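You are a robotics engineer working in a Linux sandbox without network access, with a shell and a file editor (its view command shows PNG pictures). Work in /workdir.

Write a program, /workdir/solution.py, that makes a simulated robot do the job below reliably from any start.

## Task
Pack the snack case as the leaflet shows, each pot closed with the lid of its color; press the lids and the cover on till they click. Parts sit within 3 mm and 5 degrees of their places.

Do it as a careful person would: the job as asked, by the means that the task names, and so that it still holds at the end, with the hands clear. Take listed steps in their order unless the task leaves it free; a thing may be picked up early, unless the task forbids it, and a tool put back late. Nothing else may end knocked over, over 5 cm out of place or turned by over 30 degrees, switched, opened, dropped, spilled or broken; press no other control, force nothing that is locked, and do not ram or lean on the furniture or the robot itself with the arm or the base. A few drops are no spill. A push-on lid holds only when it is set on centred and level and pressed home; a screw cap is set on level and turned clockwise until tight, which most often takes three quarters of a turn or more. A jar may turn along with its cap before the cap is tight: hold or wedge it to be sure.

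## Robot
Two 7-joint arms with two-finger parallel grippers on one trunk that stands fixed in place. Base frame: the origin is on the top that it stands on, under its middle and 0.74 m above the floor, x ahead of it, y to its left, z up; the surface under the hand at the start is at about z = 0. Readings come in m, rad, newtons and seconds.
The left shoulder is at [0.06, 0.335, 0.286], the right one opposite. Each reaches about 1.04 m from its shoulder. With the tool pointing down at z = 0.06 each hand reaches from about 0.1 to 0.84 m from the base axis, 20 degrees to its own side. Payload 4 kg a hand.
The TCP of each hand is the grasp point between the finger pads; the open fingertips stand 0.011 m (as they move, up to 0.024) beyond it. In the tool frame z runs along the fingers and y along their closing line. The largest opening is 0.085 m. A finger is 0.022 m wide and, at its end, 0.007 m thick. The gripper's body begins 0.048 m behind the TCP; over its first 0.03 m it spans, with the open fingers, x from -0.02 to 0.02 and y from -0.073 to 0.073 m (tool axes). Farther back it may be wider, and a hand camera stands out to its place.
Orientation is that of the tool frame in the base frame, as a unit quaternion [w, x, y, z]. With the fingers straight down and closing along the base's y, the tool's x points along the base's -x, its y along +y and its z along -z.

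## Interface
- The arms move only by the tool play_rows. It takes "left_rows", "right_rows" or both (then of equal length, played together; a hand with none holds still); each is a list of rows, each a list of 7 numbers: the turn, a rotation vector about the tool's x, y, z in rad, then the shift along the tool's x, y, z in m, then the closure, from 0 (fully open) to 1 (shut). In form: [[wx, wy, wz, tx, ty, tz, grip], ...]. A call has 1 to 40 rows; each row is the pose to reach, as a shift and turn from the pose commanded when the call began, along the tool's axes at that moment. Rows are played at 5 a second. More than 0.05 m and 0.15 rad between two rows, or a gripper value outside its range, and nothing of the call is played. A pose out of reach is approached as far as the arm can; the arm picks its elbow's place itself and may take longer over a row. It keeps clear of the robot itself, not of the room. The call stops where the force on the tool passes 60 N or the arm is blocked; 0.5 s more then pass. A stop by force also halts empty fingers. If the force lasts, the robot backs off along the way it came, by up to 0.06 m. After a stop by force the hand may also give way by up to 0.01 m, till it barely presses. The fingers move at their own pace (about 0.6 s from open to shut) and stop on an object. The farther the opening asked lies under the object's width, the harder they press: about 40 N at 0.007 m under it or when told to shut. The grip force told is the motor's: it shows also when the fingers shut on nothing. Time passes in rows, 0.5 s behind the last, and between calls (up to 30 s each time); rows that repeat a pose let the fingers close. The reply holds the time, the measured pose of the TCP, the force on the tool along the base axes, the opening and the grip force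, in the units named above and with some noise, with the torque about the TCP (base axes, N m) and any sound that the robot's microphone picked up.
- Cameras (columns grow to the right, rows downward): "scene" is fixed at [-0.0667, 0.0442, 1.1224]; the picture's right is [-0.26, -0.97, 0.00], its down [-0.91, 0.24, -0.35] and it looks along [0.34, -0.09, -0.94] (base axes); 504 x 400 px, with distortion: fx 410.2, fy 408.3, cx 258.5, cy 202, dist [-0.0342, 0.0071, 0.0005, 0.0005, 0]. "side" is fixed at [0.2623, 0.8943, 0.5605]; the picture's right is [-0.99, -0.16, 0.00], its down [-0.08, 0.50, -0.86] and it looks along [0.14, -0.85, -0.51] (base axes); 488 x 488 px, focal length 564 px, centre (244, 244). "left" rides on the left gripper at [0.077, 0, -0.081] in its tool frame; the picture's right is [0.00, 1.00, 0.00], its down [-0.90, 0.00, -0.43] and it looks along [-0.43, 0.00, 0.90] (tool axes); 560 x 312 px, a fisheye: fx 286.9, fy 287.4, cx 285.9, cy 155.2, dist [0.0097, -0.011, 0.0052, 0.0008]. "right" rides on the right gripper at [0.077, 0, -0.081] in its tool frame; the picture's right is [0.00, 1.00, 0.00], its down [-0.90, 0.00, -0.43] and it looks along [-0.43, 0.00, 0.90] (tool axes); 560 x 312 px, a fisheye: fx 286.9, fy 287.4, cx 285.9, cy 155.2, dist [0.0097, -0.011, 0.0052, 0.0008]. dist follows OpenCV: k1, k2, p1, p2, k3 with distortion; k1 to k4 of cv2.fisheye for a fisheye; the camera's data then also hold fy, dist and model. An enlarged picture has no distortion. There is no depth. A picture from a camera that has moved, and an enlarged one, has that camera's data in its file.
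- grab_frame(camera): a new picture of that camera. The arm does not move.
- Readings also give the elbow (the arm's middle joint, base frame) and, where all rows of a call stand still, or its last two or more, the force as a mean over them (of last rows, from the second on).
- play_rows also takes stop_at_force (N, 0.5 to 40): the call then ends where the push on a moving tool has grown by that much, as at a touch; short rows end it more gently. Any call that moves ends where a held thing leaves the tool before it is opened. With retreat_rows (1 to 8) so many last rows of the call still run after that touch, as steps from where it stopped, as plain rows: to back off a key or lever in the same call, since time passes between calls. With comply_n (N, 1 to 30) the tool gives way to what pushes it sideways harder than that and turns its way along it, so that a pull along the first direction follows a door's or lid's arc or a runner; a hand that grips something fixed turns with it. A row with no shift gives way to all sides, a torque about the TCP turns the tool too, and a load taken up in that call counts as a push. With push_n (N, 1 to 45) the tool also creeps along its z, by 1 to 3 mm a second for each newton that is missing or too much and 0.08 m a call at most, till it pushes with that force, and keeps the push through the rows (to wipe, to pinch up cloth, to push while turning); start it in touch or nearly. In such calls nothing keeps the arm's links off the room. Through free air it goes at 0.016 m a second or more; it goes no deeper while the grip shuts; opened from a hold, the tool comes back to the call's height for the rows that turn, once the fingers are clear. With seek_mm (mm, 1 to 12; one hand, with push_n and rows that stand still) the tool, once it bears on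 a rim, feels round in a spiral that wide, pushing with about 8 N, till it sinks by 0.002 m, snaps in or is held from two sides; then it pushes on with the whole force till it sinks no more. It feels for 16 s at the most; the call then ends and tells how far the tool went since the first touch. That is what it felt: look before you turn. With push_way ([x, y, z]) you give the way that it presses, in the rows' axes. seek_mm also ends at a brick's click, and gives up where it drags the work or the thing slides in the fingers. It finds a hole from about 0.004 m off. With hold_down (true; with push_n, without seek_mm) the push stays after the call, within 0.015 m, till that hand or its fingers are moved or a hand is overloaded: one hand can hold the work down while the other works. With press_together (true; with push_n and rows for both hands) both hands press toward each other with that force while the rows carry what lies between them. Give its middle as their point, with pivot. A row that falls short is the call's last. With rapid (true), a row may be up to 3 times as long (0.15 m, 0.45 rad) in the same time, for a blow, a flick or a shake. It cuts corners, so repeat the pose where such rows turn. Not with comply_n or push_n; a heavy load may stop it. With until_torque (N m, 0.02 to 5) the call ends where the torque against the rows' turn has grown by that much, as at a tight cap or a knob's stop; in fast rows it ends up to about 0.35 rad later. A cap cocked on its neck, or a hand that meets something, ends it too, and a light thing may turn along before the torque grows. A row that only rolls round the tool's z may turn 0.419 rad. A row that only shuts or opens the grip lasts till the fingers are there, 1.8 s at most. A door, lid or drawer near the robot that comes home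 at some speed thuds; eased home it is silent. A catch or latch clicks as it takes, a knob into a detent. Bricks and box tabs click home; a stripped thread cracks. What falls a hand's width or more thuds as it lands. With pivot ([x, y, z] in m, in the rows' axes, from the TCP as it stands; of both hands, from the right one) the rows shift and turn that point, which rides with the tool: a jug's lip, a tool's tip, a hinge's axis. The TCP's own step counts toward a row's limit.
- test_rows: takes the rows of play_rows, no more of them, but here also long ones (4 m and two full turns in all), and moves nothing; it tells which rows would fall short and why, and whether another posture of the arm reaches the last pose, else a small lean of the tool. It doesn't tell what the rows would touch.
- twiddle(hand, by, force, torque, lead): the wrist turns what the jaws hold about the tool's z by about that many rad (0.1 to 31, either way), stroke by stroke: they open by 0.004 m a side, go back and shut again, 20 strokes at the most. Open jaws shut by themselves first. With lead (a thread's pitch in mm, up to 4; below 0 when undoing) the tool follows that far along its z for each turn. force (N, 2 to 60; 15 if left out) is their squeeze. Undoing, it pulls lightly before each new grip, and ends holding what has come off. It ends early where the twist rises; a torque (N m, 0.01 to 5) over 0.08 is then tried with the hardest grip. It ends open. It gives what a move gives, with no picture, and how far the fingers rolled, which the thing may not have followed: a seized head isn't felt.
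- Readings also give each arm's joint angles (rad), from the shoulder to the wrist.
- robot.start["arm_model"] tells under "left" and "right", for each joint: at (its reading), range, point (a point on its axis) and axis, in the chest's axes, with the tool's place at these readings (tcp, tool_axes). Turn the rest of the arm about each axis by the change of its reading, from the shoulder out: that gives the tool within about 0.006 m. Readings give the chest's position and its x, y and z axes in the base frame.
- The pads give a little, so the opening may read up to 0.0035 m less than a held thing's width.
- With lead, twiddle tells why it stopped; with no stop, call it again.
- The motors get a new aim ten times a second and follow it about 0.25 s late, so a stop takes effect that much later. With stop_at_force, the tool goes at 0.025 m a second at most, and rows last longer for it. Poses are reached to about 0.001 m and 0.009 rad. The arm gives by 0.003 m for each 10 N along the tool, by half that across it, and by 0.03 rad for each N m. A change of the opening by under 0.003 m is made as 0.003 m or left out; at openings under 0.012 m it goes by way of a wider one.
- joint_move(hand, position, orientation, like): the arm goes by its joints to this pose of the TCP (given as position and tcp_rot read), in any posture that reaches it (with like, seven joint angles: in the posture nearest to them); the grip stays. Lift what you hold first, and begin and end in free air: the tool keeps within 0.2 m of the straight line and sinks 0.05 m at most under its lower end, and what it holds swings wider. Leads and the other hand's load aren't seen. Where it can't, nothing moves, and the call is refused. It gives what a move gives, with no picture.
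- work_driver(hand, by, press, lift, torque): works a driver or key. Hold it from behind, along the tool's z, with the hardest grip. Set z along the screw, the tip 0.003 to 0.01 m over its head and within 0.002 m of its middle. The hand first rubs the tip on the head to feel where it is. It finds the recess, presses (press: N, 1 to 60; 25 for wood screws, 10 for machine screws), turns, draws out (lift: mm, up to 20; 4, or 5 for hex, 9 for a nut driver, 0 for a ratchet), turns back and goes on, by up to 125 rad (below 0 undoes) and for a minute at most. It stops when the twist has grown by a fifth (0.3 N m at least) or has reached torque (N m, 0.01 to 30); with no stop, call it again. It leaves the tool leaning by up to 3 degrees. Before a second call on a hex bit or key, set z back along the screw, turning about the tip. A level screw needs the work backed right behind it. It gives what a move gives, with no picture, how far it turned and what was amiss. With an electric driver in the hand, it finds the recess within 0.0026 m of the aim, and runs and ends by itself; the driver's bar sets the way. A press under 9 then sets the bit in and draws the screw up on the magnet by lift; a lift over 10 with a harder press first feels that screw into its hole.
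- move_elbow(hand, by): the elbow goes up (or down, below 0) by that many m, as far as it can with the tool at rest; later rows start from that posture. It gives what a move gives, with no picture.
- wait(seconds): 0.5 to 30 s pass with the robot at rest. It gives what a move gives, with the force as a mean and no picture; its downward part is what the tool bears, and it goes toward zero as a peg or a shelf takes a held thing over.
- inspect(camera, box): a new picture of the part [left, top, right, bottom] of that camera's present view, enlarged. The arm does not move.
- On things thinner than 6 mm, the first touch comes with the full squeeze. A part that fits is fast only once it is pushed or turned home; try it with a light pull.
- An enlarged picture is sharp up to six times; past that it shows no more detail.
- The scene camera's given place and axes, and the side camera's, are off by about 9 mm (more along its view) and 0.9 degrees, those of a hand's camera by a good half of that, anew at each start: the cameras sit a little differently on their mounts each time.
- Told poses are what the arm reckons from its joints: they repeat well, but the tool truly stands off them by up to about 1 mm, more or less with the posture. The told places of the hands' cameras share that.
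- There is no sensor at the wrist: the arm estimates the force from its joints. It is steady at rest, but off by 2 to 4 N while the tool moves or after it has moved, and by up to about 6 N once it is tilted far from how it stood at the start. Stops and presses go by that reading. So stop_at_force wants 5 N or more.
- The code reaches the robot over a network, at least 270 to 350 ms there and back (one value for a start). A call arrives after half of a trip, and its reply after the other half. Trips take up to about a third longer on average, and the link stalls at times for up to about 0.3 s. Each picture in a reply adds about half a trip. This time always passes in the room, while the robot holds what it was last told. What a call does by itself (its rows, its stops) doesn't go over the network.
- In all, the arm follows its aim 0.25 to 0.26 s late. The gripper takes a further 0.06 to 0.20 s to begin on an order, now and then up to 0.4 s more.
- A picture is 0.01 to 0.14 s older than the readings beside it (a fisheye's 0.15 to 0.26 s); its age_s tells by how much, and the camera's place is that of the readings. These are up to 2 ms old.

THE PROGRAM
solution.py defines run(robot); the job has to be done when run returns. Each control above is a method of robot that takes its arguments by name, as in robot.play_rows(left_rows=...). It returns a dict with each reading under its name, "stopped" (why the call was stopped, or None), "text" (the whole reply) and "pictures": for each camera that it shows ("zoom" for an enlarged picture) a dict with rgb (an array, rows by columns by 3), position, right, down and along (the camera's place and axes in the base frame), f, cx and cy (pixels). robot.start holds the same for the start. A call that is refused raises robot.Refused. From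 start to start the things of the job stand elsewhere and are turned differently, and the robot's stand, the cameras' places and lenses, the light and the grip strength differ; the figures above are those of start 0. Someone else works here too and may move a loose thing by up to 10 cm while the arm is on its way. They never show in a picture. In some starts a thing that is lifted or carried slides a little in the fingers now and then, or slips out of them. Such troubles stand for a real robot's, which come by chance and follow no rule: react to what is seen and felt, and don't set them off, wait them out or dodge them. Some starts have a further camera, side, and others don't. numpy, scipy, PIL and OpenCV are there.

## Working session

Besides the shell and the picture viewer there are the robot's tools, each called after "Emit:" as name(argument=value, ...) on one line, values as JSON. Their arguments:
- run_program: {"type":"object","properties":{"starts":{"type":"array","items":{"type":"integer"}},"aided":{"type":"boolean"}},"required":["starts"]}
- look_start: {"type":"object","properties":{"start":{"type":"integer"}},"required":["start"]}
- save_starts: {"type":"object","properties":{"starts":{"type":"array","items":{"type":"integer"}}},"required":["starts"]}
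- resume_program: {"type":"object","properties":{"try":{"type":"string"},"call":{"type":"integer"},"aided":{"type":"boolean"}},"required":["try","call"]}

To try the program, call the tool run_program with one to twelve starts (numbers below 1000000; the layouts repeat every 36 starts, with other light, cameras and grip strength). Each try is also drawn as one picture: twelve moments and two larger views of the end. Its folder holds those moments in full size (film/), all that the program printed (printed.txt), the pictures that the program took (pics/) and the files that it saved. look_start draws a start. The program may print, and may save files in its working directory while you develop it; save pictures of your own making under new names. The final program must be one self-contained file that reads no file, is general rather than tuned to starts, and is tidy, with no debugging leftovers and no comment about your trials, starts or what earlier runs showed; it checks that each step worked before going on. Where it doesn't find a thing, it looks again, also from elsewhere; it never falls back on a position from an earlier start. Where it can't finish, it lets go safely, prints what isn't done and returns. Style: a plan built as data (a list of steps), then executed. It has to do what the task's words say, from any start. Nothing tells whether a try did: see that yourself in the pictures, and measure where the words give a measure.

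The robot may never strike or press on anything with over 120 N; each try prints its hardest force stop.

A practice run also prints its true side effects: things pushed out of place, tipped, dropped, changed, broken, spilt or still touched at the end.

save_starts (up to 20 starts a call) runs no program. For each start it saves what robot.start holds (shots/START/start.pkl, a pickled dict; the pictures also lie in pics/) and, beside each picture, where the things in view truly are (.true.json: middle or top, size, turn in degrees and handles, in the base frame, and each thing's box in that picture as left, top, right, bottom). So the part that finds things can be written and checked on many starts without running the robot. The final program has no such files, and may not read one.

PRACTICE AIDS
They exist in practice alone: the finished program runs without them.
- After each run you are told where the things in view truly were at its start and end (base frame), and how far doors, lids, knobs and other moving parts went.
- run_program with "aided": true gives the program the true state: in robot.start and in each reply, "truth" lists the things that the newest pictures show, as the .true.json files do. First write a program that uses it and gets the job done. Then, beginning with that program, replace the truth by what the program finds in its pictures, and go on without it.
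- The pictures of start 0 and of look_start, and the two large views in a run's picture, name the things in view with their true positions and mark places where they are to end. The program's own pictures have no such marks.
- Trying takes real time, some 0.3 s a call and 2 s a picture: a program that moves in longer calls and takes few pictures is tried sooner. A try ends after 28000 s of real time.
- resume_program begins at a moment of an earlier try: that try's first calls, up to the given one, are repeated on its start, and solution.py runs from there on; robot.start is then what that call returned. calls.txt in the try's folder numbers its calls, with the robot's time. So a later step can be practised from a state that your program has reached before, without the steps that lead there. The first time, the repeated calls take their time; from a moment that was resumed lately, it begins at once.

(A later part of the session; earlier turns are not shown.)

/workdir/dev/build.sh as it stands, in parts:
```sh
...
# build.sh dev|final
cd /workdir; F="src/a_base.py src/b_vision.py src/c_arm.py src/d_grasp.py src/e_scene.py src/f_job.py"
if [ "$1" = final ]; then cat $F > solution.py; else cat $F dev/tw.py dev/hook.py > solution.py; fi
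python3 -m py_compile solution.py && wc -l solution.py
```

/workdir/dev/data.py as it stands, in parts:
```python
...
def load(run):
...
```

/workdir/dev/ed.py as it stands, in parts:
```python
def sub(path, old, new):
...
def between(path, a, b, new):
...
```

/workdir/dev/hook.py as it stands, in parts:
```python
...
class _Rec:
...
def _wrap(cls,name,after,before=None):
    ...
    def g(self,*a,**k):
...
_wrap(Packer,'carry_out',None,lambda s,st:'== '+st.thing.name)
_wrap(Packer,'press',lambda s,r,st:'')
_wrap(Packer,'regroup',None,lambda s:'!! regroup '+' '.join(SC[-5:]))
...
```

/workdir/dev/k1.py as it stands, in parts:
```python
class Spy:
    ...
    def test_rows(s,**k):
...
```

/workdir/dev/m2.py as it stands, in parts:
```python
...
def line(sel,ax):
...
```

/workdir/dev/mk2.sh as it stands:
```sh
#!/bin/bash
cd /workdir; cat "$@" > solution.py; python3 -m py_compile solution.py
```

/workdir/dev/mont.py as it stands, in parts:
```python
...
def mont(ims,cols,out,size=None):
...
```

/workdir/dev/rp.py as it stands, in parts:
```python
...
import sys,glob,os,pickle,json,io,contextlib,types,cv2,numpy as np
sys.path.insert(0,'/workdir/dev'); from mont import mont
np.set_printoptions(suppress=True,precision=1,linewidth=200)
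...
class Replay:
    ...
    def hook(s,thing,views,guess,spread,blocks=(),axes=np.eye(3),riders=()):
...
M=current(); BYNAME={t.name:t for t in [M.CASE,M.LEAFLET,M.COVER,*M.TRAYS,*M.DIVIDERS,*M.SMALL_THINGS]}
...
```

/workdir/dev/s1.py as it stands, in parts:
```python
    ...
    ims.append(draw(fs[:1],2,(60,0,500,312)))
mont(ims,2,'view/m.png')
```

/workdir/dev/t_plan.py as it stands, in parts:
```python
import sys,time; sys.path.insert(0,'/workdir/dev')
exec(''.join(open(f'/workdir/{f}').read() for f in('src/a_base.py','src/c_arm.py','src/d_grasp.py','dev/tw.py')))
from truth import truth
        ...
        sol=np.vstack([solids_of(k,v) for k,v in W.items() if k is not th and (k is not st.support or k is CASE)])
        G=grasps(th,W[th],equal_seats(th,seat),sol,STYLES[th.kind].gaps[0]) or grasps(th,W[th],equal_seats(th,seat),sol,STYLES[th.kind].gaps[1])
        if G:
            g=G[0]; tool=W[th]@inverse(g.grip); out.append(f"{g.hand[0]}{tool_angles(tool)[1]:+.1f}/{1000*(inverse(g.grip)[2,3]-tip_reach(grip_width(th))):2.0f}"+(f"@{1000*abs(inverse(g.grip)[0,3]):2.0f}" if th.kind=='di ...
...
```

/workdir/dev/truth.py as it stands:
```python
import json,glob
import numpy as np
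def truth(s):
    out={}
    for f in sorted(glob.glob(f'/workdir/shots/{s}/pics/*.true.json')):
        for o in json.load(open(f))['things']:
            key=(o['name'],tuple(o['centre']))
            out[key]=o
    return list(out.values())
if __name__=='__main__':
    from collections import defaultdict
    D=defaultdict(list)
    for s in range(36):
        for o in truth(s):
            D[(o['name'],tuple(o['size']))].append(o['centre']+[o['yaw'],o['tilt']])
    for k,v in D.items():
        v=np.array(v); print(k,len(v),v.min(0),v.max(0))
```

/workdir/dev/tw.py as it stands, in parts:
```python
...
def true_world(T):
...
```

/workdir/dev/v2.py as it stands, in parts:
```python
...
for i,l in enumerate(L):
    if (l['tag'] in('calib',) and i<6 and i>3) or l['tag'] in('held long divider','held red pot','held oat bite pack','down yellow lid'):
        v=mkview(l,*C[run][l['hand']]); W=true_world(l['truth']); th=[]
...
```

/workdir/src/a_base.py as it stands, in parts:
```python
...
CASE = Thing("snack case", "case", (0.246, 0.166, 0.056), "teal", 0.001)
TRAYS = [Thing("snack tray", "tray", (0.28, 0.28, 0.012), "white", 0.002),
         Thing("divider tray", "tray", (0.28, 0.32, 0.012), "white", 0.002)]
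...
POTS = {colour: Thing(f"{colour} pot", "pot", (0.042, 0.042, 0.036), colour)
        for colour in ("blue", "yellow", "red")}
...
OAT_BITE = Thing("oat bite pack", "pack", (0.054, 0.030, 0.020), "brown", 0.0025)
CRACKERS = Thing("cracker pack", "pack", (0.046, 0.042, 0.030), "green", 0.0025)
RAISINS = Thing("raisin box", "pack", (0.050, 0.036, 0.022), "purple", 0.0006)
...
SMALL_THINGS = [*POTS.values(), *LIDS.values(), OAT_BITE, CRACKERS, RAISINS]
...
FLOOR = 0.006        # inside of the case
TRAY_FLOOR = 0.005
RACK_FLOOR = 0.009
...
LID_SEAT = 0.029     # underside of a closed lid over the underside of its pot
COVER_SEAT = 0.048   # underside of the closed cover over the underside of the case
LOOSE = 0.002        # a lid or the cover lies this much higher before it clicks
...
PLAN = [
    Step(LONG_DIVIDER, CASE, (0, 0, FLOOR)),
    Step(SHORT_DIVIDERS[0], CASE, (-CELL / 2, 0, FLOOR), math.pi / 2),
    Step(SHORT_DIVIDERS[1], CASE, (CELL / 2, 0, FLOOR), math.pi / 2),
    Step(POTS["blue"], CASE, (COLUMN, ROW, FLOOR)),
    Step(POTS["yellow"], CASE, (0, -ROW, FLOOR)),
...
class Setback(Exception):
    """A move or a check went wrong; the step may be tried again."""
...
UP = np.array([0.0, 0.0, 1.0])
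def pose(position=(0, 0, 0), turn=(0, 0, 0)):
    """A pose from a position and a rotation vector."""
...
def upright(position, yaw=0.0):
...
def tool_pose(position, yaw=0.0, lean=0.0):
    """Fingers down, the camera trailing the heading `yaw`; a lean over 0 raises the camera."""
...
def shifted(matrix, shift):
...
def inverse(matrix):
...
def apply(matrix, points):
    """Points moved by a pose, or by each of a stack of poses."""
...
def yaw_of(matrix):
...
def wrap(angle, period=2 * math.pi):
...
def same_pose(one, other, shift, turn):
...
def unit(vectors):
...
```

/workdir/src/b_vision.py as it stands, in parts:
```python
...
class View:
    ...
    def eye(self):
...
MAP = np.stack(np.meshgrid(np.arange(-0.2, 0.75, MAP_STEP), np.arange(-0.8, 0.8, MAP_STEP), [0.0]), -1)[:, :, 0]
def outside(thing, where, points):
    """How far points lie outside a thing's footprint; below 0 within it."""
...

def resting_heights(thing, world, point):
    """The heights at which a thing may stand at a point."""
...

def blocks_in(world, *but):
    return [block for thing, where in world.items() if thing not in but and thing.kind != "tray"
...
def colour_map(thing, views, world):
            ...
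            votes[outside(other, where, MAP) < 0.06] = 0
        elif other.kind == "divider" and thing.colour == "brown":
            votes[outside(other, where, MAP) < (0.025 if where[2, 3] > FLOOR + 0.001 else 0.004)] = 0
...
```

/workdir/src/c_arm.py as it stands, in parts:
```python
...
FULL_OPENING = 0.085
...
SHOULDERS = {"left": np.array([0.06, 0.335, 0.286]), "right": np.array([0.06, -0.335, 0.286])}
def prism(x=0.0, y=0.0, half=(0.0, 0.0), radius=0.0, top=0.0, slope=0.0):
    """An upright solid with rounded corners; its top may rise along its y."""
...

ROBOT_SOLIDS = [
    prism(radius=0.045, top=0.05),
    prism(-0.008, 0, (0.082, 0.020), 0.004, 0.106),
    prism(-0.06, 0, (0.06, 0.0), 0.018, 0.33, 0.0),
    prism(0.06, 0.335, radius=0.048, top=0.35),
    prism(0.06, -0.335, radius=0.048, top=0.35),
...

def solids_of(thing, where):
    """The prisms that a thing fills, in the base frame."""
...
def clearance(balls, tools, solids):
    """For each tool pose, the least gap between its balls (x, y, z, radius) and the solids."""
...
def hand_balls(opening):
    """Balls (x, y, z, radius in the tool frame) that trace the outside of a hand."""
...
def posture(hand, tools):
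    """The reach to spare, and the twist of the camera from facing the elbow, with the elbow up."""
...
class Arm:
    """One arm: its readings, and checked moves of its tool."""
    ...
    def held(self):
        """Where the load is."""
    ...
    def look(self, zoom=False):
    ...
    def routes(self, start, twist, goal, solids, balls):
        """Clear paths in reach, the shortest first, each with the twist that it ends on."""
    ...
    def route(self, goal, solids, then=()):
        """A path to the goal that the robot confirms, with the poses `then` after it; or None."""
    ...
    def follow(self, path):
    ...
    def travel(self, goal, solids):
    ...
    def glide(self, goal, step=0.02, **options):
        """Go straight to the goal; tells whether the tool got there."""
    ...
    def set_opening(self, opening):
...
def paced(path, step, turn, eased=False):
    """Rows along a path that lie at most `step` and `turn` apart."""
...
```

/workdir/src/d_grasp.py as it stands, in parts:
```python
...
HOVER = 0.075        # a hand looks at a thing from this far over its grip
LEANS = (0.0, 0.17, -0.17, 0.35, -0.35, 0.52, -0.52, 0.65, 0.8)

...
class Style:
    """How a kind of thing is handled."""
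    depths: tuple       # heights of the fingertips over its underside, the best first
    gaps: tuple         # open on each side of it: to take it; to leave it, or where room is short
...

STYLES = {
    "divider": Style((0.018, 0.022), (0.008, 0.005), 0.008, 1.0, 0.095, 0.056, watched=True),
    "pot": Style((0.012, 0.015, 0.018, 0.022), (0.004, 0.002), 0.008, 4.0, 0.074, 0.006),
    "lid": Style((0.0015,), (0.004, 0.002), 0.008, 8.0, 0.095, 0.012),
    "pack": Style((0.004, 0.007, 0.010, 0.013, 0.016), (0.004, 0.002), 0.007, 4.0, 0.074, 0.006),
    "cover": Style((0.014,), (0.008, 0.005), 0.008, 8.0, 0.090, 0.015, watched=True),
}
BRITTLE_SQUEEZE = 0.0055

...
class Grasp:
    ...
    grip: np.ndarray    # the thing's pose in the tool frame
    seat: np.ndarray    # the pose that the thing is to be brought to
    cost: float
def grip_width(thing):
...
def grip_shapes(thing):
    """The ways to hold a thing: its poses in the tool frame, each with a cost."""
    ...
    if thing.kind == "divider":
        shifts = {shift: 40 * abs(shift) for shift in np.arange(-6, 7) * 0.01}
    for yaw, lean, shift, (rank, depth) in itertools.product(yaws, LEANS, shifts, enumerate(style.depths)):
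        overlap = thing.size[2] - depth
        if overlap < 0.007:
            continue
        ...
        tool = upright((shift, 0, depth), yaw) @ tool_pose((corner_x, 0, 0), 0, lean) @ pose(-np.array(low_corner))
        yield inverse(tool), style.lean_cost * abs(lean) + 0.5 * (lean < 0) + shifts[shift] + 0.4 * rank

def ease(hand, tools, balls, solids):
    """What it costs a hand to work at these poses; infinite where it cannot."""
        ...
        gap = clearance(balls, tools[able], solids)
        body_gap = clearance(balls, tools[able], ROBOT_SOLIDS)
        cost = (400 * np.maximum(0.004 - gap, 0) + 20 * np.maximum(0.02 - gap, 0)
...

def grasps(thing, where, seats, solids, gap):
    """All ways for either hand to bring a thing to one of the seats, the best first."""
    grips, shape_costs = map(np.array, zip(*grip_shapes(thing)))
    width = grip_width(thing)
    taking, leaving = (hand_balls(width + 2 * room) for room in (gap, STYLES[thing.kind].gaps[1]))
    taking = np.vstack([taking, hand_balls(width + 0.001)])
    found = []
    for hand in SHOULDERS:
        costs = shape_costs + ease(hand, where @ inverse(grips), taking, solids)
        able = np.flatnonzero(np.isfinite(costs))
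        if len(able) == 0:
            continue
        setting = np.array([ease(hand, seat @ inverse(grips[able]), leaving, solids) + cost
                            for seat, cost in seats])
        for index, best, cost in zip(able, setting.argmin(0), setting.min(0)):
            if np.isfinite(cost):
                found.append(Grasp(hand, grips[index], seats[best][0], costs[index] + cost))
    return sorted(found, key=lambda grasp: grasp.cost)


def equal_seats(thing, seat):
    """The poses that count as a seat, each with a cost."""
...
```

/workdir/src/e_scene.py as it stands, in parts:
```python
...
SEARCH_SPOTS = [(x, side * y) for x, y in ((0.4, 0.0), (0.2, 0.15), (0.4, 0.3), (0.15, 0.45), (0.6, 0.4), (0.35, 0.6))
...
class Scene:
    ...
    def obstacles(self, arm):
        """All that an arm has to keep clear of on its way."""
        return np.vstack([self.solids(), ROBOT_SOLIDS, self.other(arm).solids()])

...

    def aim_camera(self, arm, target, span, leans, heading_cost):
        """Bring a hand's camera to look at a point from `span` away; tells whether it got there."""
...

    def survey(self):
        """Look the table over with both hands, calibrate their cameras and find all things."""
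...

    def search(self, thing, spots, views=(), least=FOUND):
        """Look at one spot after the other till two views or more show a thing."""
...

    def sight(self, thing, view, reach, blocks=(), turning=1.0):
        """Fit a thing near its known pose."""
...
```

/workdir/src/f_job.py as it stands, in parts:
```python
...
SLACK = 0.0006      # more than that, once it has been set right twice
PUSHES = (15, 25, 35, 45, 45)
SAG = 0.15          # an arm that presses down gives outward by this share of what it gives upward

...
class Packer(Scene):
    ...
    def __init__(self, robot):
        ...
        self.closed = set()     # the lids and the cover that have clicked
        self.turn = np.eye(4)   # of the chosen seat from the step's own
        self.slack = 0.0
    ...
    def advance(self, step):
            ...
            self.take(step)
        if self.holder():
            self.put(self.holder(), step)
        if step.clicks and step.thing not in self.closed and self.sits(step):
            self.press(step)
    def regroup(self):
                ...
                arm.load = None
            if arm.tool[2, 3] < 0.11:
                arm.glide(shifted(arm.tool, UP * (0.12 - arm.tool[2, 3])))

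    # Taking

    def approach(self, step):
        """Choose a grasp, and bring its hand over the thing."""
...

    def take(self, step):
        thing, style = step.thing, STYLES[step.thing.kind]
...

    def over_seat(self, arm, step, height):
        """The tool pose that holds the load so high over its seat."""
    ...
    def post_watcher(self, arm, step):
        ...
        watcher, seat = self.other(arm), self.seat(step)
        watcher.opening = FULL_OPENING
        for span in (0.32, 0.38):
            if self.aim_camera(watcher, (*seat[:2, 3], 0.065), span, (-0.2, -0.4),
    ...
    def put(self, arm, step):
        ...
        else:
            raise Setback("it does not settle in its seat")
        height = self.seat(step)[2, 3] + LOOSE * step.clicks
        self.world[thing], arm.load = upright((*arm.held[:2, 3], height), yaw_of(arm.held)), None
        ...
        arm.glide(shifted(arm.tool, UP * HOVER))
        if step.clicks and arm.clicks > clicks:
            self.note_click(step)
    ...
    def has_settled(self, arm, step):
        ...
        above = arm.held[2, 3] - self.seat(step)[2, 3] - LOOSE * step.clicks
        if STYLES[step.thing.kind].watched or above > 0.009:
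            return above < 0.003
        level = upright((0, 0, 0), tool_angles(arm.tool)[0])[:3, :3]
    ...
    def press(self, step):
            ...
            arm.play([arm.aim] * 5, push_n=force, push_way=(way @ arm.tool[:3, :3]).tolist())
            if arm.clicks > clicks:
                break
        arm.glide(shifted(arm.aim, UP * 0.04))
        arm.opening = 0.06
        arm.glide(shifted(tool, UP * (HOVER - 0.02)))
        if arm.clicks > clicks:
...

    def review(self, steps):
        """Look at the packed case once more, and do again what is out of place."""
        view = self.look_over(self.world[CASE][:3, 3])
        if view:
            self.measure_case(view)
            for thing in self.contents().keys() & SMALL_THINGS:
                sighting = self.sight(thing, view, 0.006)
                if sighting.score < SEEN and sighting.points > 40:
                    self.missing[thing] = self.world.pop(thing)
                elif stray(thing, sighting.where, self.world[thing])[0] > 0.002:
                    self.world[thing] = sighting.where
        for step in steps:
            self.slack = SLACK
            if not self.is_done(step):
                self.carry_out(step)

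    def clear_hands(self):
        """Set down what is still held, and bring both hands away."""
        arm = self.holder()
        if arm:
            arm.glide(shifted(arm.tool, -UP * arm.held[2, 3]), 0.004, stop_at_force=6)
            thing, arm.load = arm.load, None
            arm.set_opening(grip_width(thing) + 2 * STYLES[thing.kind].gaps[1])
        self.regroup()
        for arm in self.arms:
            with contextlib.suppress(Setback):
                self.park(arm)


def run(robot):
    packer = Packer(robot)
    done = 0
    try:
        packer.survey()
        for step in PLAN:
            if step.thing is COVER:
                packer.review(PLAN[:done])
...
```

```bash
cd /workdir/dev && cat > /tmp/q.py <<'E'
import sys; sys.path.insert(0,'/workdir/dev')
from rp import *
from truth import truth
ims=[]
for s,name in((2,'blue lid'),(25,'cracker pack'),(3,'yellow lid'),(6,'red lid'),(17,'yellow lid'),(34,'yellow lid')):
    W=M.true_world(truth(s)); th=BYNAME[name]; c=W[th][:2,3]; im=np.full((400,400,3),255,np.uint8); S=1100
    P=lambda p:(int(200-(p[1]-c[1])*S),int(200-(p[0]-c[0])*S))
    done=[st.thing for st in M.PLAN[:[st.thing for st in M.PLAN].index(th)]]
    for k,v in list(W.items())+[(None,None)]:
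        if k in done or k is M.LEAFLET: continue
        for x,y,yaw,hx,hy,r,top,sl in (M.ROBOT_SOLIDS if k is None else M.solids_of(k,v)):
            col=(0,0,255) if k is th else (0,0,0)
            if hx==0 and hy==0: cv2.circle(im,P((x,y)),int(r*S),col,1)
            else: cv2.polylines(im,[np.array([P(M.apply(M.upright((x,y,0),yaw),[(a*(hx+r),b*(hy+r),0)])[0]) for a,b in((1,1),(1,-1),(-1,-1),(-1,1))])],True,col,1)
    cv2.putText(im,f'{s} {name} {c[0]:.3f} {c[1]:.3f} z{W[th][2,3]:.3f}',(4,14),0,0.5,(255,0,0),1); ims.append(im)
mont(ims,3,'view/m.png')
E
OMP_NUM_THREADS=1 python3 /tmp/q.py
```

```text
(no output)
```

View /workdir/dev/view/m.png

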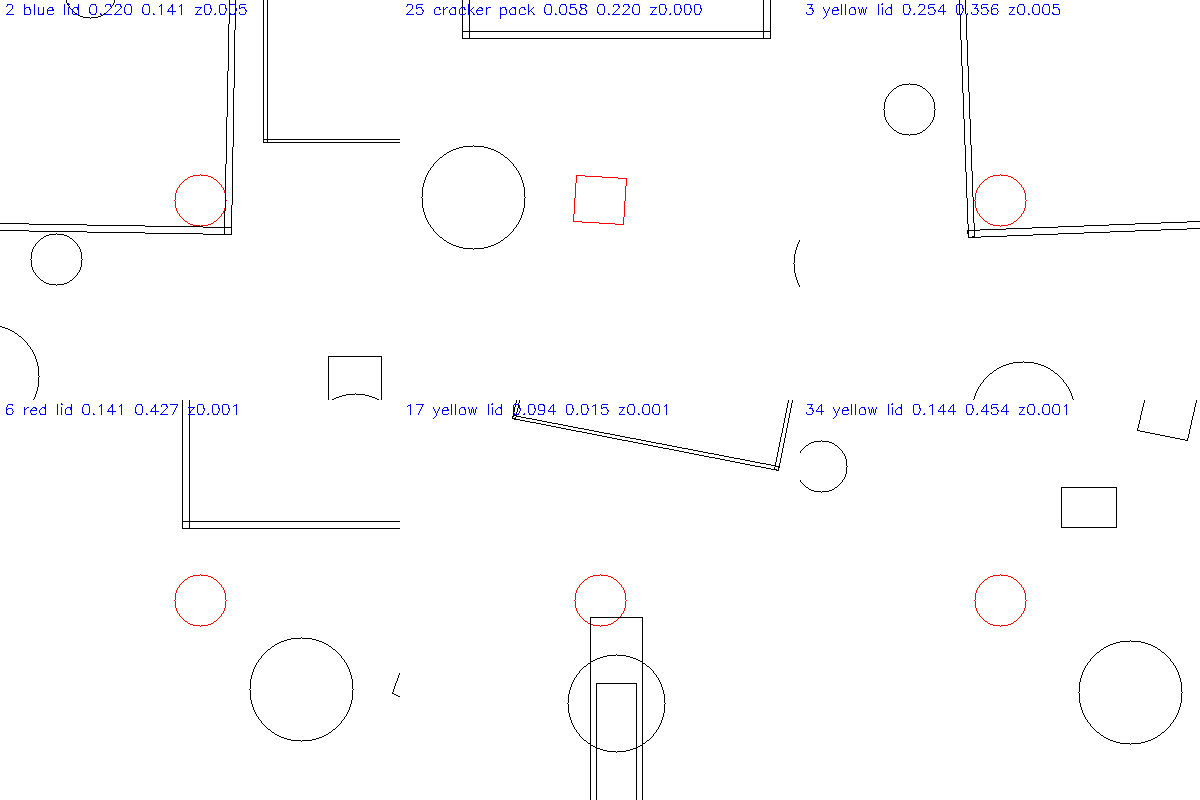

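```bash
cd /workdir && for d in runs/019_* runs/020_* runs/021_*; do echo -n "$(basename $d): "; grep -E 'snap' $d/out.txt | sed -E 's/.*push ([0-9]+).*/\1/; s/.*heard.*/h/' | tr '\n' ' '; echo; done; grep -h ' spot ' runs/021_*/out.txt runs/020_*/out.txt | grep -v False | sed -E 's/.*spot (.*) \[.*\] ..([0-9]+)\/.*/\1:\2/' | sed -E 's/(first|second) //; s/(blue|red|yellow) //' | sort -t: -k1,1 -k2,2n | awk -F: '{a[$1]=a[$1]" "$2} END{for(k in a) print k":"a[k]}' | cut -c1-150; grep -A9 '== cover' runs/021_start7/out.txt | tail -3; tail -22 runs/021_start7/out.txt | cut -c1-120
```

```text
019_start1: h h h 
019_start3: 
019_start4: h h h 
019_start6: 
020_start1: 
020_start3: h 
020_start4: h h h 
020_start6: h h 
021_start1: 
021_start3: 15 
021_start5: 
021_start6: 25 25 
021_start7: 25 25 15 45 
021_start8: 
snack tray: 42 45 46 47 49 49 53 55 56 57
lid: 32 33 35 35 36 37 37 37 37 37 38 38 39 39 39 39 39 40 40 41 41 41 41 41 41 42 42 42 43 44 56 56 57
short divider: 39 41 41 42 44 44 45 46 46 46 46 47 47 47 48 48 50 53 56 58 63
divider tray: 45 47 53 54 55 55 55 56 58 58
raisin box: 40 41 43 44 44 47 50 50 50 51
snack case: 27 33 33 36 36 47 48 54 61 63
pot: 25 28 28 30 30 31 31 32 32 32 33 34 35 35 35 35 36 36 36 36 37 37 38 38 38 38 39 41 42 42
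long divider: 34 47 48 48 49 50 51 51 52 53
cracker pack: 33 34 36 37 38 38 39 39 40 43
cover: 50 54 55 55 56 56 56 57 58 59
oat bite pack: 37 41 41 42 43 44 47 47 48 48 50
  [404] has_settled ok 0.6 1.2  
  [407] measure e(-0.4,-0.4,1.0,0.4) tilt 0/0 co78/52 co78/52
  [407] check stray 0.4 2.0 e(-0.0,0.3,1.0,-0.0) tilt 0/0 co78/52 co78/52
  [374] measure_load 1.0 59.9 e(0.7,-0.1,0.4,0.0) tilt 0/0 ca54/192 ca54/192 li24/86 li26/93
  [381] has_settled ok 0.4 0.0 e(0.2,-0.5,-0.5,0.0) tilt 0/0 li25/86 li25/86
  [384] measure e(-1.1,-0.5,-0.5,0.0) tilt 0/0 li40/96 li40/96
  [384] check stray 0.7 0.0 e(-0.1,-0.2,-0.5,0.0) tilt 0/0 li40/96 li40/96
[384] 699s == cover
  [386] approach right [-1.49 -0.  ] [-0.  0. 38.] 
  [387] measure e(-0.3,0.1,0.0,0.7) tilt 0/0 co82/52 co82/52
  [389] measure e(-0.4,-0.2,0.0,0.7) tilt 0/0 co81/58 co81/58
  [395] aim_camera True left [ 0.46 -0.02  0.25] [-2.61 -0.4 ] 
  [397] measure_load 0.9 41.4 e(-0.8,1.0,-0.1,-0.1) tilt 0/0 ca36/245 ca36/245 co72/28 ca47/378 ca48/379 co51/31 co49/32
  [403] measure_load 0.4 15.7 e(0.1,0.5,0.2,-0.0) tilt 0/0 ca34/230 ca34/230 co68/30 ca42/346 ca43/346 co58/29 co58/29
  [404] has_settled ok 0.6 1.2  
  [407] measure e(-0.4,-0.4,1.0,0.4) tilt 0/0 co78/52 co78/52
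  [407] check stray 0.4 2.0 e(-0.0,0.3,1.0,-0.0) tilt 0/0 co78/52 co78/52
   [411] push 15 [-0.3, -3.6, 15.1] [362.  -79.8 103.2]
   [412] push 25 [-0.2, -2.9, 25.8] [362.  -79.5 103. ]
   [413] push 35 [-1.7, -4.9, 35.7] [362.2 -79.4 102.9]
   [414] heard: snap | push 45 [-2.8, -5.5, 46.8] [361.8 -79.8 101.9]
  [417] measure e(-0.1,0.0,0.0,0.4) tilt 0/0 co81/52 co81/52
  [417] check stray 0.2 0.0 e(0.0,0.2,-0.0,-0.0) tilt 0/0 co81/52 co81/52
  [417] press  co81/52 co81/52
[417] 752s !! regroup co81/52 co81/52
```

```bash
cd /workdir/dev && cat > /tmp/e.py <<'E'
from ed import *
B,C,D,E_,F='src/b_vision.py','src/c_arm.py','src/d_grasp.py','src/e_scene.py','src/f_job.py'
sub(B,'''other.kind == "divider" and thing.colour == "brown":''','''other.kind == "divider" and thing.colour in ("brown", "orange"):''')
between(C,'ROBOT_SOLIDS = [','def solids_of','''def robot_solids(hand):
    """The post in the middle and the feet of the arms; a hand keeps farther from the other's foot."""
    return [prism(radius=0.045, top=0.05), prism(-0.008, 0, (0.082, 0.020), 0.004, 0.106),
            prism(-0.06, 0, (0.06, 0.0), 0.018, 0.33),
            *(prism(*shoulder[:2], radius=0.048 if side == hand else 0.09, top=0.35)
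              for side, shoulder in SHOULDERS.items())]


''')
sub(D,'clearance(balls, tools[able], ROBOT_SOLIDS)','clearance(balls, tools[able], robot_solids(hand))')
sub(E_,'ROBOT_SOLIDS, self.other','robot_solids(arm.hand), self.other')
sub(D,'''LEANS = (0.0, 0.17, -0.17, 0.35, -0.35, 0.52, -0.52, 0.65, 0.8)''','''LEANS = (0.0, 0.17, -0.17, 0.35, -0.35, 0.52, -0.52, 0.65, -0.62, 0.8)
AWKWARD = 6.0        # a grasp that costs more serves only to set a thing aside''')
sub(D,'''    depths: tuple       # heights of the fingertips over its underside, the best first''','''    depths: dict        # heights of the fingertips over its underside, each with a cost''')
between(D,'STYLES = {','BRITTLE','''STYLES = {
    "divider": Style({0.018: 0, 0.022: 0.4}, (0.008, 0.005), 0.008, 1.0, 0.095, 0.056, watched=True),
    "pot": Style({0.012: 0, 0.015: 0.4, 0.018: 0.8, 0.022: 1.2}, (0.004, 0.002), 0.008, 4.0, 0.074, 0.006),
    "lid": Style({0.0015: 0, 0.0077: 2.0}, (0.004, 0.002), 0.008, 8.0, 0.095, 0.012),
    "pack": Style({0.004: 0, 0.007: 0.4, 0.010: 0.8, 0.013: 1.2, 0.016: 1.6}, (0.004, 0.002), 0.007, 4.0, 0.074, 0.006),
    "cover": Style({0.014: 0}, (0.008, 0.005), 0.008, 8.0, 0.090, 0.015, watched=True),
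}
''')
sub(D,'''    seat: np.ndarray    # the pose that the thing is to be brought to''','''    seat: np.ndarray    # the pose that the thing is to be brought to; None to set it aside''')
sub(D,'shift: 40 * abs(shift)','shift: 15 * abs(shift)')
sub(D,'''(rank, depth) in itertools.product(yaws, LEANS, shifts, enumerate(style.depths)):
        overlap = thing.size[2] - depth
        if overlap < 0.007:''','''depth in itertools.product(yaws, LEANS, shifts, style.depths):
        overlap = thing.size[2] - depth
        if overlap < 0.007 and (lean or thing.kind != "lid"):''')
sub(D,'shifts[shift] + 0.4 * rank','shifts[shift] + style.depths[depth]')
between(D,'def grasps(','def equal_seats','''def grasps(thing, where, seats, solids, gap):
    """All ways for either hand to bring a thing to one of the seats, or just to take it; the best first."""
    grips, shape_costs = map(np.array, zip(*grip_shapes(thing)))
    width = grip_width(thing)
    taking, leaving = (hand_balls(width + 2 * room) for room in (gap, STYLES[thing.kind].gaps[1]))
    taking = np.vstack([taking, hand_balls(width + 0.001)])
    found = []
    for hand in SHOULDERS:
        costs = shape_costs + ease(hand, where @ inverse(grips), taking, solids)
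        able = np.flatnonzero(np.isfinite(costs))
        if not seats:
            found += [Grasp(hand, grips[index], None, costs[index]) for index in able]
        elif len(able):
            setting = np.array([ease(hand, seat @ inverse(grips[able]), leaving, solids) + cost
                                for seat, cost in seats])
            found += [Grasp(hand, grips[index], seats[best][0], costs[index] + cost)
                      for index, best, cost in zip(able, setting.argmin(0), setting.min(0)) if np.isfinite(cost)]
    return sorted(found, key=lambda grasp: grasp.cost)


''')
between(E_,'    def aim_camera','    def survey','''    def go_to_best(self, arm, tools, costs, above=0.0):
        """Bring a hand to, or over, the easiest of some tool poses; returns that pose or None."""
        solids = self.obstacles(arm)
        costs = costs + ease(arm.hand, tools, hand_balls(max(arm.opening, arm.width)), solids)
        for tool in tools[np.argsort(costs)[:min(8, np.isfinite(costs).sum())]]:
            path = arm.route(shifted(tool, UP * above), solids, then=[tool])
            if path:
                arm.follow(path)
                return tool
        return None

    def aim_camera(self, arm, target, span, leans, heading_cost):
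        """Bring a hand's camera to look at a point from `span` away; tells whether it got there."""
        sight = unit(arm.camera[:3, 2] - 0.1 * arm.camera[:3, 1])
        lens = pose(-arm.camera[:3, 3] - span * sight)
        angles = list(itertools.product(np.arange(24) * math.pi / 12, leans))
        tools = np.array([tool_pose(target, yaw, lean) @ lens for yaw, lean in angles])
        costs = 2 * np.linalg.norm(tools[:, :3, 3] - SHOULDERS[arm.hand], axis=1)
        if not arm.load:
            arm.opening = FULL_OPENING
        return self.go_to_best(arm, tools, costs + [heading_cost(yaw) for yaw, _ in angles]) is not None

    def look_over(self, spot, span=0.3, leans=(-0.15, 0.05), shun=()):
        """A view on a place by the hand on its side, from none of the headings to shun; or None."""
        def heading_cost(yaw):
            return sum(4 * math.exp(-(wrap(yaw - heading) / 0.8) ** 2) for heading in shun)

        for arm in self.arms[::1 if spot[1] > 0 else -1]:
            self.park(self.other(arm))
            if self.aim_camera(arm, (*spot[:2], 0.02), span, leans, heading_cost):
                return arm.look()
        return None

''')
between(E_,'    def search(','    def sight(','''    def search(self, thing, spots, views=(), least=FOUND, edge_on=()):
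        """Look at one spot after the other, from changing sides, till two views or more show a thing."""
        headings = []
        for spot in spots:
            view = self.look_over(np.array(spot), shun=[*edge_on, *headings[-2:]])
            if view:
                views = [*views, view]
                headings.append(math.atan2(*(np.array(spot) - view.eye[:2])[::-1]))
                if len(views) > 1 and self.spot(thing, views, least=least):
                    return
        raise Setback(f"the {thing.name} is nowhere to be seen")

    def find_missing(self):
        for thing, last in list(self.missing.items()):
            spots = sorted(SEARCH_SPOTS, key=lambda spot: np.linalg.norm(spot - last[:2, 3]))
            edge_on = (yaw_of(last), yaw_of(last) + math.pi) if thing.kind == "divider" else ()
            self.search(thing, [last[:2, 3]] * 3 + spots, edge_on=edge_on)
            del self.missing[thing]

    def free_places(self, near):
        """Places on the table or the snack tray with room around them, the nearest first."""
        spots = MAP[::4, ::4].reshape(-1, 3)
        spots = spots[(np.abs(spots[:, 0] - 0.4) < 0.13) & (np.abs(spots[:, 1]) < 0.6)]
        room = clearance(np.zeros((1, 4)), [pose(spot) for spot in spots], self.solids())
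        for thing in self.world.keys() & (CASE, TRAYS[1]):
            room = np.minimum(room, outside(thing, self.world[thing], spots))
        costs = np.linalg.norm(spots - near, axis=1) + 30 * np.maximum(0.07 - room, 0)
        return [spot + UP * floor_at(self.world, spot) for spot in spots[np.argsort(costs)[:12]]]

''')
between(B,'def resting_heights','def blocks_in','''def floor_at(world, point):
    """The height of the table or the tray under a point."""
    return TRAY_FLOOR * any(outside(tray, world[tray], [point])[0] < 0 for tray in TRAYS if tray in world)


def resting_heights(thing, world, point):
    """The heights at which a thing may stand at a point."""
    if thing.kind in ("case", "tray"):
        return [0.0]
    if thing.kind == "divider":
        return [RACK_FLOOR]
    if outside(CASE, world[CASE], [point])[0] < 0:
        return [FLOOR, FLOOR + LID_SEAT + 2 * LOOSE, COVER_SEAT + LOOSE]
    return [floor_at(world, point)]


''')
# job
sub(F,'PUSHES = (15, 25, 35, 45, 45)\n','PUSHES = (15, 25, 35, 45)\nLAST_PUSH = 0.016   # the arm\'s give at some 55 N\n')
sub(F,"# of the chosen seat from the step's own","# of the chosen seat from the step's own; None to set the load aside")
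sub(F,'''        if self.holder():
            self.put(self.holder(), step)
''','''        if self.holder() and self.turn is None:
            self.set_aside(self.holder())
        elif self.holder():
            self.put(self.holder(), step)
''')
sub(F,'''            if arm.tool[2, 3] < 0.11:
                arm.glide(shifted(arm.tool, UP * (0.12 - arm.tool[2, 3])))
''','''            if arm.tool[2, 3] < 0.11 and not arm.glide(shifted(arm.tool, UP * (0.12 - arm.tool[2, 3]))):
                arm.glide(shifted(arm.tool, (0.04, 0, 0.04)), stop_at_force=8)     # away from the robot's body
''')
between(F,'    def approach(','    def take(','''    def choices(self, step):
        """The grasps to try, each with its gap: those that bring a thing to its seat come first."""
        thing, where = step.thing, self.world[step.thing]
        beneath = [other for other in (step.support, POTS.get(thing.colour)) if other and other.kind == "pot"]
        solids, small = self.solids(thing, *beneath), thing in SMALL_THINGS
        for seats, gap in itertools.product([equal_seats(thing, self.seat(step)), []][:1 + small],
                                            STYLES[thing.kind].gaps):
            fit_for_use = [grasp for grasp in grasps(thing, where, seats, solids, gap)
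                           if not (small and seats and grasp.cost > AWKWARD)
                           and not any(same_pose(where @ inverse(grasp.grip), tool, 0.005, 0.3) for tool in self.failed)]
            yield from ((grasp, gap) for grasp in fit_for_use[:20])

    def approach(self, step):
        """Choose a grasp, and bring its hand over the thing."""
        for grasp, gap in self.choices(step):
            arm = next(arm for arm in self.arms if arm.hand == grasp.hand)
            self.park(self.other(arm))
            arm.opening = grip_width(step.thing) + 2 * gap
            tool = self.world[step.thing] @ inverse(grasp.grip)
            path = arm.route(shifted(tool, UP * HOVER), self.obstacles(arm), then=[tool])
            if path:
                arm.follow(path)
                self.turn = None if grasp.seat is None else inverse(self.seat(step)) @ grasp.seat
                return arm, grasp.grip
        raise Setback("no hand can take it")

''')
sub(F,'''    def over_seat(''','''    def let_go(self, arm, where):
        """Leave the load at a pose, and raise the hand."""
        thing, arm.load = arm.load, None
        self.world[thing] = where
        arm.set_opening(grip_width(thing) + 2 * STYLES[thing.kind].gaps[1])
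        arm.glide(shifted(arm.tool, UP * HOVER))

    def set_aside(self, arm):
        """Set the load down where it can be taken with ease."""
        thing = arm.load
        tools = np.array([upright(spot, yaw) @ inverse(arm.grip) for spot in self.free_places(arm.held[:3, 3])
                          for yaw in np.arange(12) * math.pi / 6])
        tool = self.go_to_best(arm, tools, np.arange(len(tools)) / len(tools), above=0.04)
        if tool is None:
            raise Setback("there is no room to set it down")
        self.move(arm, shifted(tool, -UP * 0.002), 0.004, stop_at_force=6)
        self.let_go(arm, tool @ arm.grip)
        self.measure(thing, arm.look(), 0.015)

    def over_seat(''')
sub(F,'''        watcher.opening = FULL_OPENING
''','')
between(F,'''        else:
            raise Setback("it does not settle''','''        if step.clicks and arm.clicks > clicks:''','''        else:
            if thing in SMALL_THINGS:
                self.turn = None
            raise Setback("it does not settle in its seat")
        height = self.seat(step)[2, 3] + LOOSE * step.clicks
        self.let_go(arm, upright((*arm.held[:2, 3], height), yaw_of(arm.held)))
''')
sub(F,'''        if STYLES[step.thing.kind].watched or above > 0.009:
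''','''        if step.thing.kind == "divider" and clearance(hand_balls(arm.width), [arm.tool], self.solids())[0] < 0.002:
            return above < 0.028    # the fingers are held up; it slides down its grooves once they open
        if STYLES[step.thing.kind].watched or above > 0.009:
''')
sub(F,'''            if arm.clicks > clicks:
                break
        arm.glide(shifted(arm.aim, UP * 0.04))''','''            if arm.clicks > clicks:
                break
        else:
            arm.glide(shifted(arm.tool, way * LAST_PUSH), 0.002)
        arm.glide(shifted(arm.aim, UP * 0.04))''')
between(F,'    def review(','def run(','''    def review(self, steps):
        """Look at the packed case once more, closely at what seems amiss, and put that right."""
        view = self.look_over(self.world[CASE][:3, 3], leans=(0.35, 0.15))
        for thing in self.contents().keys() & SMALL_THINGS if view else ():
            self.measure_case(view, needed=False)
            sighting = self.sight(thing, view, 0.006)
            if sighting.score < SEEN or stray(thing, sighting.where, self.world[thing])[0] > 0.0025:
                with contextlib.suppress(Setback):
                    self.look_closely(thing)
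        for step in steps:
            self.slack = SLACK
            if not self.is_done(step):
                self.carry_out(step)

    def look_closely(self, thing):
        view = self.look_over(self.world[thing][:3, 3], span=0.2, leans=(0.1, 0.25))
        if view:
            self.measure_case(view, needed=False)
            self.measure(thing, view, 0.015)

    def clear_hands(self):
        """Set down what is still held, and bring both hands away."""
        self.regroup()
        with contextlib.suppress(Setback):
            if self.holder():
                self.set_aside(self.holder())
        arm = self.holder()
        if arm:
            arm.glide(shifted(arm.tool, -UP * arm.held[2, 3]), 0.004, stop_at_force=6)
            self.let_go(arm, arm.held)
        for arm in self.arms:
            with contextlib.suppress(Setback):
                self.park(arm)


''')
sub('dev/hook.py',"_wrap(Packer,'press',","_wrap(Packer,'set_aside',None,lambda s,a:'!! set_aside')\n_wrap(Packer,'look_closely',None,lambda s,t:'!! look_closely '+t.name+' '+' '.join(SC[-2:]))\n_wrap(Packer,'clear_hands',None,lambda s:'== end')\n_wrap(Packer,'press',")
sub('dev/t_plan.py',"""        G=grasps(th,W[th],equal_seats(th,seat),sol,STYLES[th.kind].gaps[0]) or grasps(th,W[th],equal_seats(th,seat),sol,STYLES[th.kind].gaps[1])
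""","""        for seats,gap in itertools.product([equal_seats(th,seat),[]][:1+(th in SMALL_THINGS)],STYLES[th.kind].gaps):
            G=[g for g in grasps(th,W[th],seats,sol,gap) if not(th in SMALL_THINGS and seats and g.cost>AWKWARD)]
            if G: break
        if G and not (G[0].seat is None or G[0].cost>2.5 or gap!=STYLES[th.kind].gaps[0]): W[th]=seat; continue
        out.append(th.name[:12]+(f" {G[0].cost:.1f} g{1000*gap:.0f} {'ASIDE' if G[0].seat is None else ''}" if G else ''))
""")
E
PYTHONPATH=. python3 /tmp/e.py && ./build.sh dev && OMP_NUM_THREADS=1 python3 t_plan.py | grep -v '^..  [0-9]*s$'
```

```text
1713 solution.py
 2 blue lid 3.7 g4  r    / 8 red lid 4.8 g4  r-0.4/ 4 cracker pack 2.7 g4  l    /16 8s
 3 yellow lid 5.8 g4 ASIDE r+0.5/ 4 cracker pack 4.9 g4  r+0.2/18 7s
 4 oat bite pac 2.7 g4  l-0.2/15 10s
 5 red lid 4.9 g4  l-0.5/ 4 5s
 6 yellow pot 2.6 g4  r-0.4/14 red lid 4.9 g4  l-0.5/ 4 cracker pack   NONE    5s
 7 raisin box 3.0 g4  l+0.2/15 9s
 8 cracker pack 2.7 g4  r    /13 5s
 9 blue lid 5.0 g4  l-0.5/ 4 cracker pack 4.0 g4  r+0.2/18 6s
10 cracker pack 3.6 g4  l-0.2/18 7s
11 oat bite pac 4.2 g4  l-0.4/15 raisin box 4.2 g4 ASIDE l-0.6/ 6 7s
14 oat bite pac   NONE    6s
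15 red lid 3.3 g4  r-0.2/ 3 8s
16 red lid 4.3 g4  r-0.4/ 4 7s
17 blue pot 4.6 g4  l-0.5/25 yellow lid 4.2 g4  r+0.3/ 4 red lid 2.6 g4  l-0.2/ 3 raisin box 5.8 g4  r+0.3/15 4s
19 oat bite pac 3.4 g4  r-0.2/15 raisin box 5.6 g4  l-0.4/15 8s
20 red lid 3.3 g4  r-0.2/ 3 cracker pack 2.7 g4  l    /16 8s
23 cracker pack 2.7 g4  l    /16 9s
24 oat bite pac 3.3 g4  r    /13 cracker pack 2.8 g4  l    /13 7s
25 cracker pack   NONE    8s
26 blue lid 3.2 g4  r-0.2/ 3 8s
27 oat bite pac 2.8 g4  l    /13 raisin box 2.6 g4  l    /13 9s
28 oat bite pac 2.7 g4  r+0.2/15 cracker pack 2.6 g4 ASIDE l-0.5/ 7 8s
29 cracker pack 3.4 g4  l+0.2/18 11s
32 blue lid 5.0 g4  l-0.5/ 4 cracker pack 2.7 g4  l    /13 raisin box 3.2 g4  l    /13 8s
33 raisin box 2.5 g4  r    /13 8s
34 blue lid 4.4 g4  r-0.4/ 4 yellow lid 4.0 g4  l-0.4/ 4 raisin box 3.8 g4  r+0.2/15 5s
```

```bash
cd /workdir && cat > dev/x1.py <<'E'
def run(robot):
    import pickle
    L,R=Arm(robot,'left'),Arm(robot,'right'); S=[prism(radius=2.0,top=0.08)]
    L.travel(L.rest,S); R.travel(R.rest,S); out=[]; rng=np.random.default_rng(0)
    for arm in (R,L):
        n=0
        while n<(420 if arm is R else 200):
            p=(rng.uniform(0.0,0.25),rng.uniform(0.08,0.5),rng.choice([0.025,0.1])); T=tool_pose(p,rng.uniform(-np.pi,np.pi),rng.choice([0,0,0.17,0.35,-0.35,0.52,-0.52]))
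            sp,tw=posture(arm.hand,[T]); own=robot_solids('left')[:3]+[prism(0.06,0.335,radius=0.048,top=0.35)]
            g=clearance(hand_balls(0.055),[T],own)[0]
            if sp[0]<0.003 or abs(tw[0]-np.pi)>2.9 or not 0.003<g<0.09: continue
            path=next(arm.routes(arm.tool,arm.twist,T,own,hand_balls(0.055)),None)
            if path is None: continue
            rows=paced([arm.tool,*path[0]],0.06,0.35); picks=np.unique(np.linspace(0,len(rows)-1,40).round().astype(int)); arm.opening=0.055
            try: t=robot.test_rows(**arm.rows([rows[i] for i in picks]))['text']
            except robot.Refused as e: continue
            out.append((arm.hand,T,[rows[i] for i in picks],t)); n+=1
    pickle.dump(out,open('probe.pkl','wb'))
E
dev/mk2.sh src/a_base.py src/b_vision.py src/c_arm.py dev/x1.py; sed -i 's/radius=0.048 if side == hand else 0.09/radius=0.048/' solution.py
```

```text
(no output)
```

Emit:
run_program(starts=[6], aided=true)

```text
start 6: the program ran to its end; ended at 266 s after 624 calls; force stops 0; side effects: none; picture: runs/024_start6/film.png
truly, at the start (base frame, m): snack case middle [0.348, -0.017, 0.028], turned -91.0 degrees; long divider middle [0.306, -0.305, 0.03], turned -88.0 degrees; short divider middle [0.266, -0.306, 0.03], turned -88.0 degrees; short divider middle [0.226, -0.307, 0.03], turned -88.0 degrees; red dip pot middle [0.346, 0.303, 0.023], turned -90.0 degrees; yellow dip pot middle [0.145, 0.231, 0.018], turned 178.0 degrees; blue dip pot middle [0.345, 0.388, 0.023], turned -90.0 degrees; raisin box middle [0.573, 0.292, 0.011], turned 112.0 degrees; mini cracker pack middle [0.068, 0.223, 0.015], turned 70.0 degrees; oat bite pack middle [0.46, 0.517, 0.01], turned -137.0 degrees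; red dip pot lid middle [0.141, 0.427, 0.006], turned 2.0 degrees; yellow dip pot lid middle [0.445, 0.379, 0.011], turned -33.0 degrees; blue dip pot lid middle [0.147, -0.095, 0.006], turned -53.0 degrees; snack case cover middle [0.415, -0.302, 0.02], turned -88.0 degrees; white tray middle [0.346, 0.303, 0.006], turned -90.0 degrees; leaflet middle [0.635, 0.01, 0.133], turned -90.0 degrees
truly, at the end (base frame, m): snack case middle [0.348, -0.017, 0.028], turned -91.0 degrees; long divider middle [0.306, -0.305, 0.03], turned -88.0 degrees; short divider middle [0.266, -0.306, 0.03], turned -88.0 degrees; short divider middle [0.226, -0.307, 0.03], turned -88.0 degrees; red dip pot middle [0.346, 0.303, 0.023], turned -90.0 degrees; yellow dip pot middle [0.145, 0.231, 0.018], turned 178.0 degrees; blue dip pot middle [0.345, 0.388, 0.023], turned -90.0 degrees; raisin box middle [0.573, 0.292, 0.011], turned 112.0 degrees; mini cracker pack middle [0.068, 0.223, 0.015], turned 70.0 degrees; oat bite pack middle [0.46, 0.517, 0.01], turned -137.0 degrees; red dip pot lid middle [0.141, 0.427, 0.006], turned 2.0 degrees; yellow dip pot lid middle [0.445, 0.379, 0.011], turned -33.0 degrees; blue dip pot lid middle [0.147, -0.095, 0.006], turned -53.0 degrees; snack case cover middle [0.415, -0.302, 0.02], turned -88.0 degrees
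```

```bash
cd /workdir/dev && cat > /tmp/q.py <<'E'
import sys,re,collections; sys.path.insert(0,'/workdir/dev')
from rp import *
P=pickle.load(open('/workdir/runs/024_start6/probe.pkl','rb'))
def seg(a,b,c,d):
    s=np.linspace(0,1,40)[:,None]; return np.linalg.norm((a+s*(b-a))[:,None]-(c+s*(d-c))[None],axis=-1).min()
def feats(hand,T):
    sh=M.SHOULDERS[hand]; w=T[:3,3]-0.3095*T[:3,2]; v=w-sh; sp=np.linalg.norm(v); l=v/sp; ah=(0.4208**2-0.3143**2+sp**2)/2/sp; e=sh+ah*l+np.sqrt(max(0.4208**2-ah**2,0))*M.unit(M.UP-l[2]*l)
    LB=np.array([0.06,0.335,0]); g=M.clearance(M.hand_balls(0.055),[T],[M.prism(0.06,0.335,radius=0.048,top=0.35)])[0]
    return [g,seg(T[:3,3]-0.1*T[:3,2],w,LB,LB+0.286*M.UP),seg(w,e,LB,LB+0.286*M.UP),seg(w,e,M.SHOULDERS['left'],np.array([-0.018,0.542,0.641])),seg(sh,e,np.zeros(3),0.286*M.UP),seg(sh,e,np.zeros(3),1.0*M.UP),seg(e,w,np.zeros(3),1.0*M.UP)]
names='gap handbase forebase foreupper uppertrunk uppermast foremast'.split()
ims=[]
for hand in('right','left'):
    X=[];Y=[]; C=collections.Counter()
    for h,T,rows,t in P:
        if h!=hand: continue
        m=re.search(r'\(row (\d+): ([^;]*)',t); why='ok' if not m else m.group(2)[:30]; C[why]+=1
        X.append(feats(h,T if not m else rows[int(m.group(1))-1])); Y.append(why)
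    X=np.array(X); print(hand,C)
    for why in C:
        k=np.array([y==why for y in Y]); print('  ',why,*[f"{n}:{np.round(1000*np.quantile(X[k,i],[0,0.1,0.5,0.9,1])).astype(int).tolist()}" for i,n in enumerate(names) if hand=='right' or i<2],sep='\n      ' if C[why]>15 else ' ')
    if hand=='right':
        for i,j in((0,4),(1,4),(1,5),(2,5)):
            im=np.full((400,400,3),255,np.uint8)
            for x,y in zip(X,Y): cv2.circle(im,(int(x[i]*1300),400-int(x[j]*1300)),2,(0,160,0) if y=='ok' else (0,0,255) if 'body' in y else (255,0,0),-1)
            for v in np.arange(0,0.3,0.05): cv2.line(im,(int(v*1300),0),(int(v*1300),400),(200,200,200)); cv2.line(im,(0,400-int(v*1300)),(400,400-int(v*1300)),(200,200,200))
            cv2.putText(im,names[i]+' / '+names[j],(4,14),0,0.5,(0,0,0),1); ims.append(im)
mont(ims,4,'view/m.png')
E
OMP_NUM_THREADS=1 python3 /tmp/q.py | cut -c1-200
```

```text
right Counter({'ok': 399, "the arm would meet the robot's": 18, 'the arm would meet the other a': 3})
  
      ok
      gap:[3, 17, 59, 1000, 1000]
      handbase:[111, 134, 176, 241, 310]
      forebase:[119, 152, 216, 292, 380]
      foreupper:[119, 149, 215, 292, 380]
      uppertrunk:[146, 200, 248, 286, 310]
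      uppermast:[10, 67, 129, 176, 229]
      foremast:[2, 30, 126, 183, 242]
   the arm would meet the other a gap:[4, 4, 4, 5, 6] handbase:[111, 114, 126, 129, 130] forebase:[113, 126, 176, 205, 212] foreupper:[113, 121, 153, 198, 209] uppertrunk:[150, 153, 166, 207, 217] upp
  
      the arm would meet the robot's
      gap:[3, 4, 10, 15, 20]
      handbase:[107, 112, 126, 135, 137]
      forebase:[125, 142, 174, 210, 222]
      foreupper:[125, 141, 172, 210, 222]
      uppertrunk:[165, 186, 234, 250, 268]
      uppermast:[39, 51, 97, 147, 161]
      foremast:[12, 43, 92, 170, 189]
left Counter({'ok': 199, "the arm would meet the robot's": 1})
  
      ok
      gap:[23, 48, 88, 1000, 1000]
      handbase:[139, 167, 205, 278, 325]
   the arm would meet the robot's gap:[1000, 1000, 1000, 1000, 1000] handbase:[235, 235, 235, 235, 235]
```

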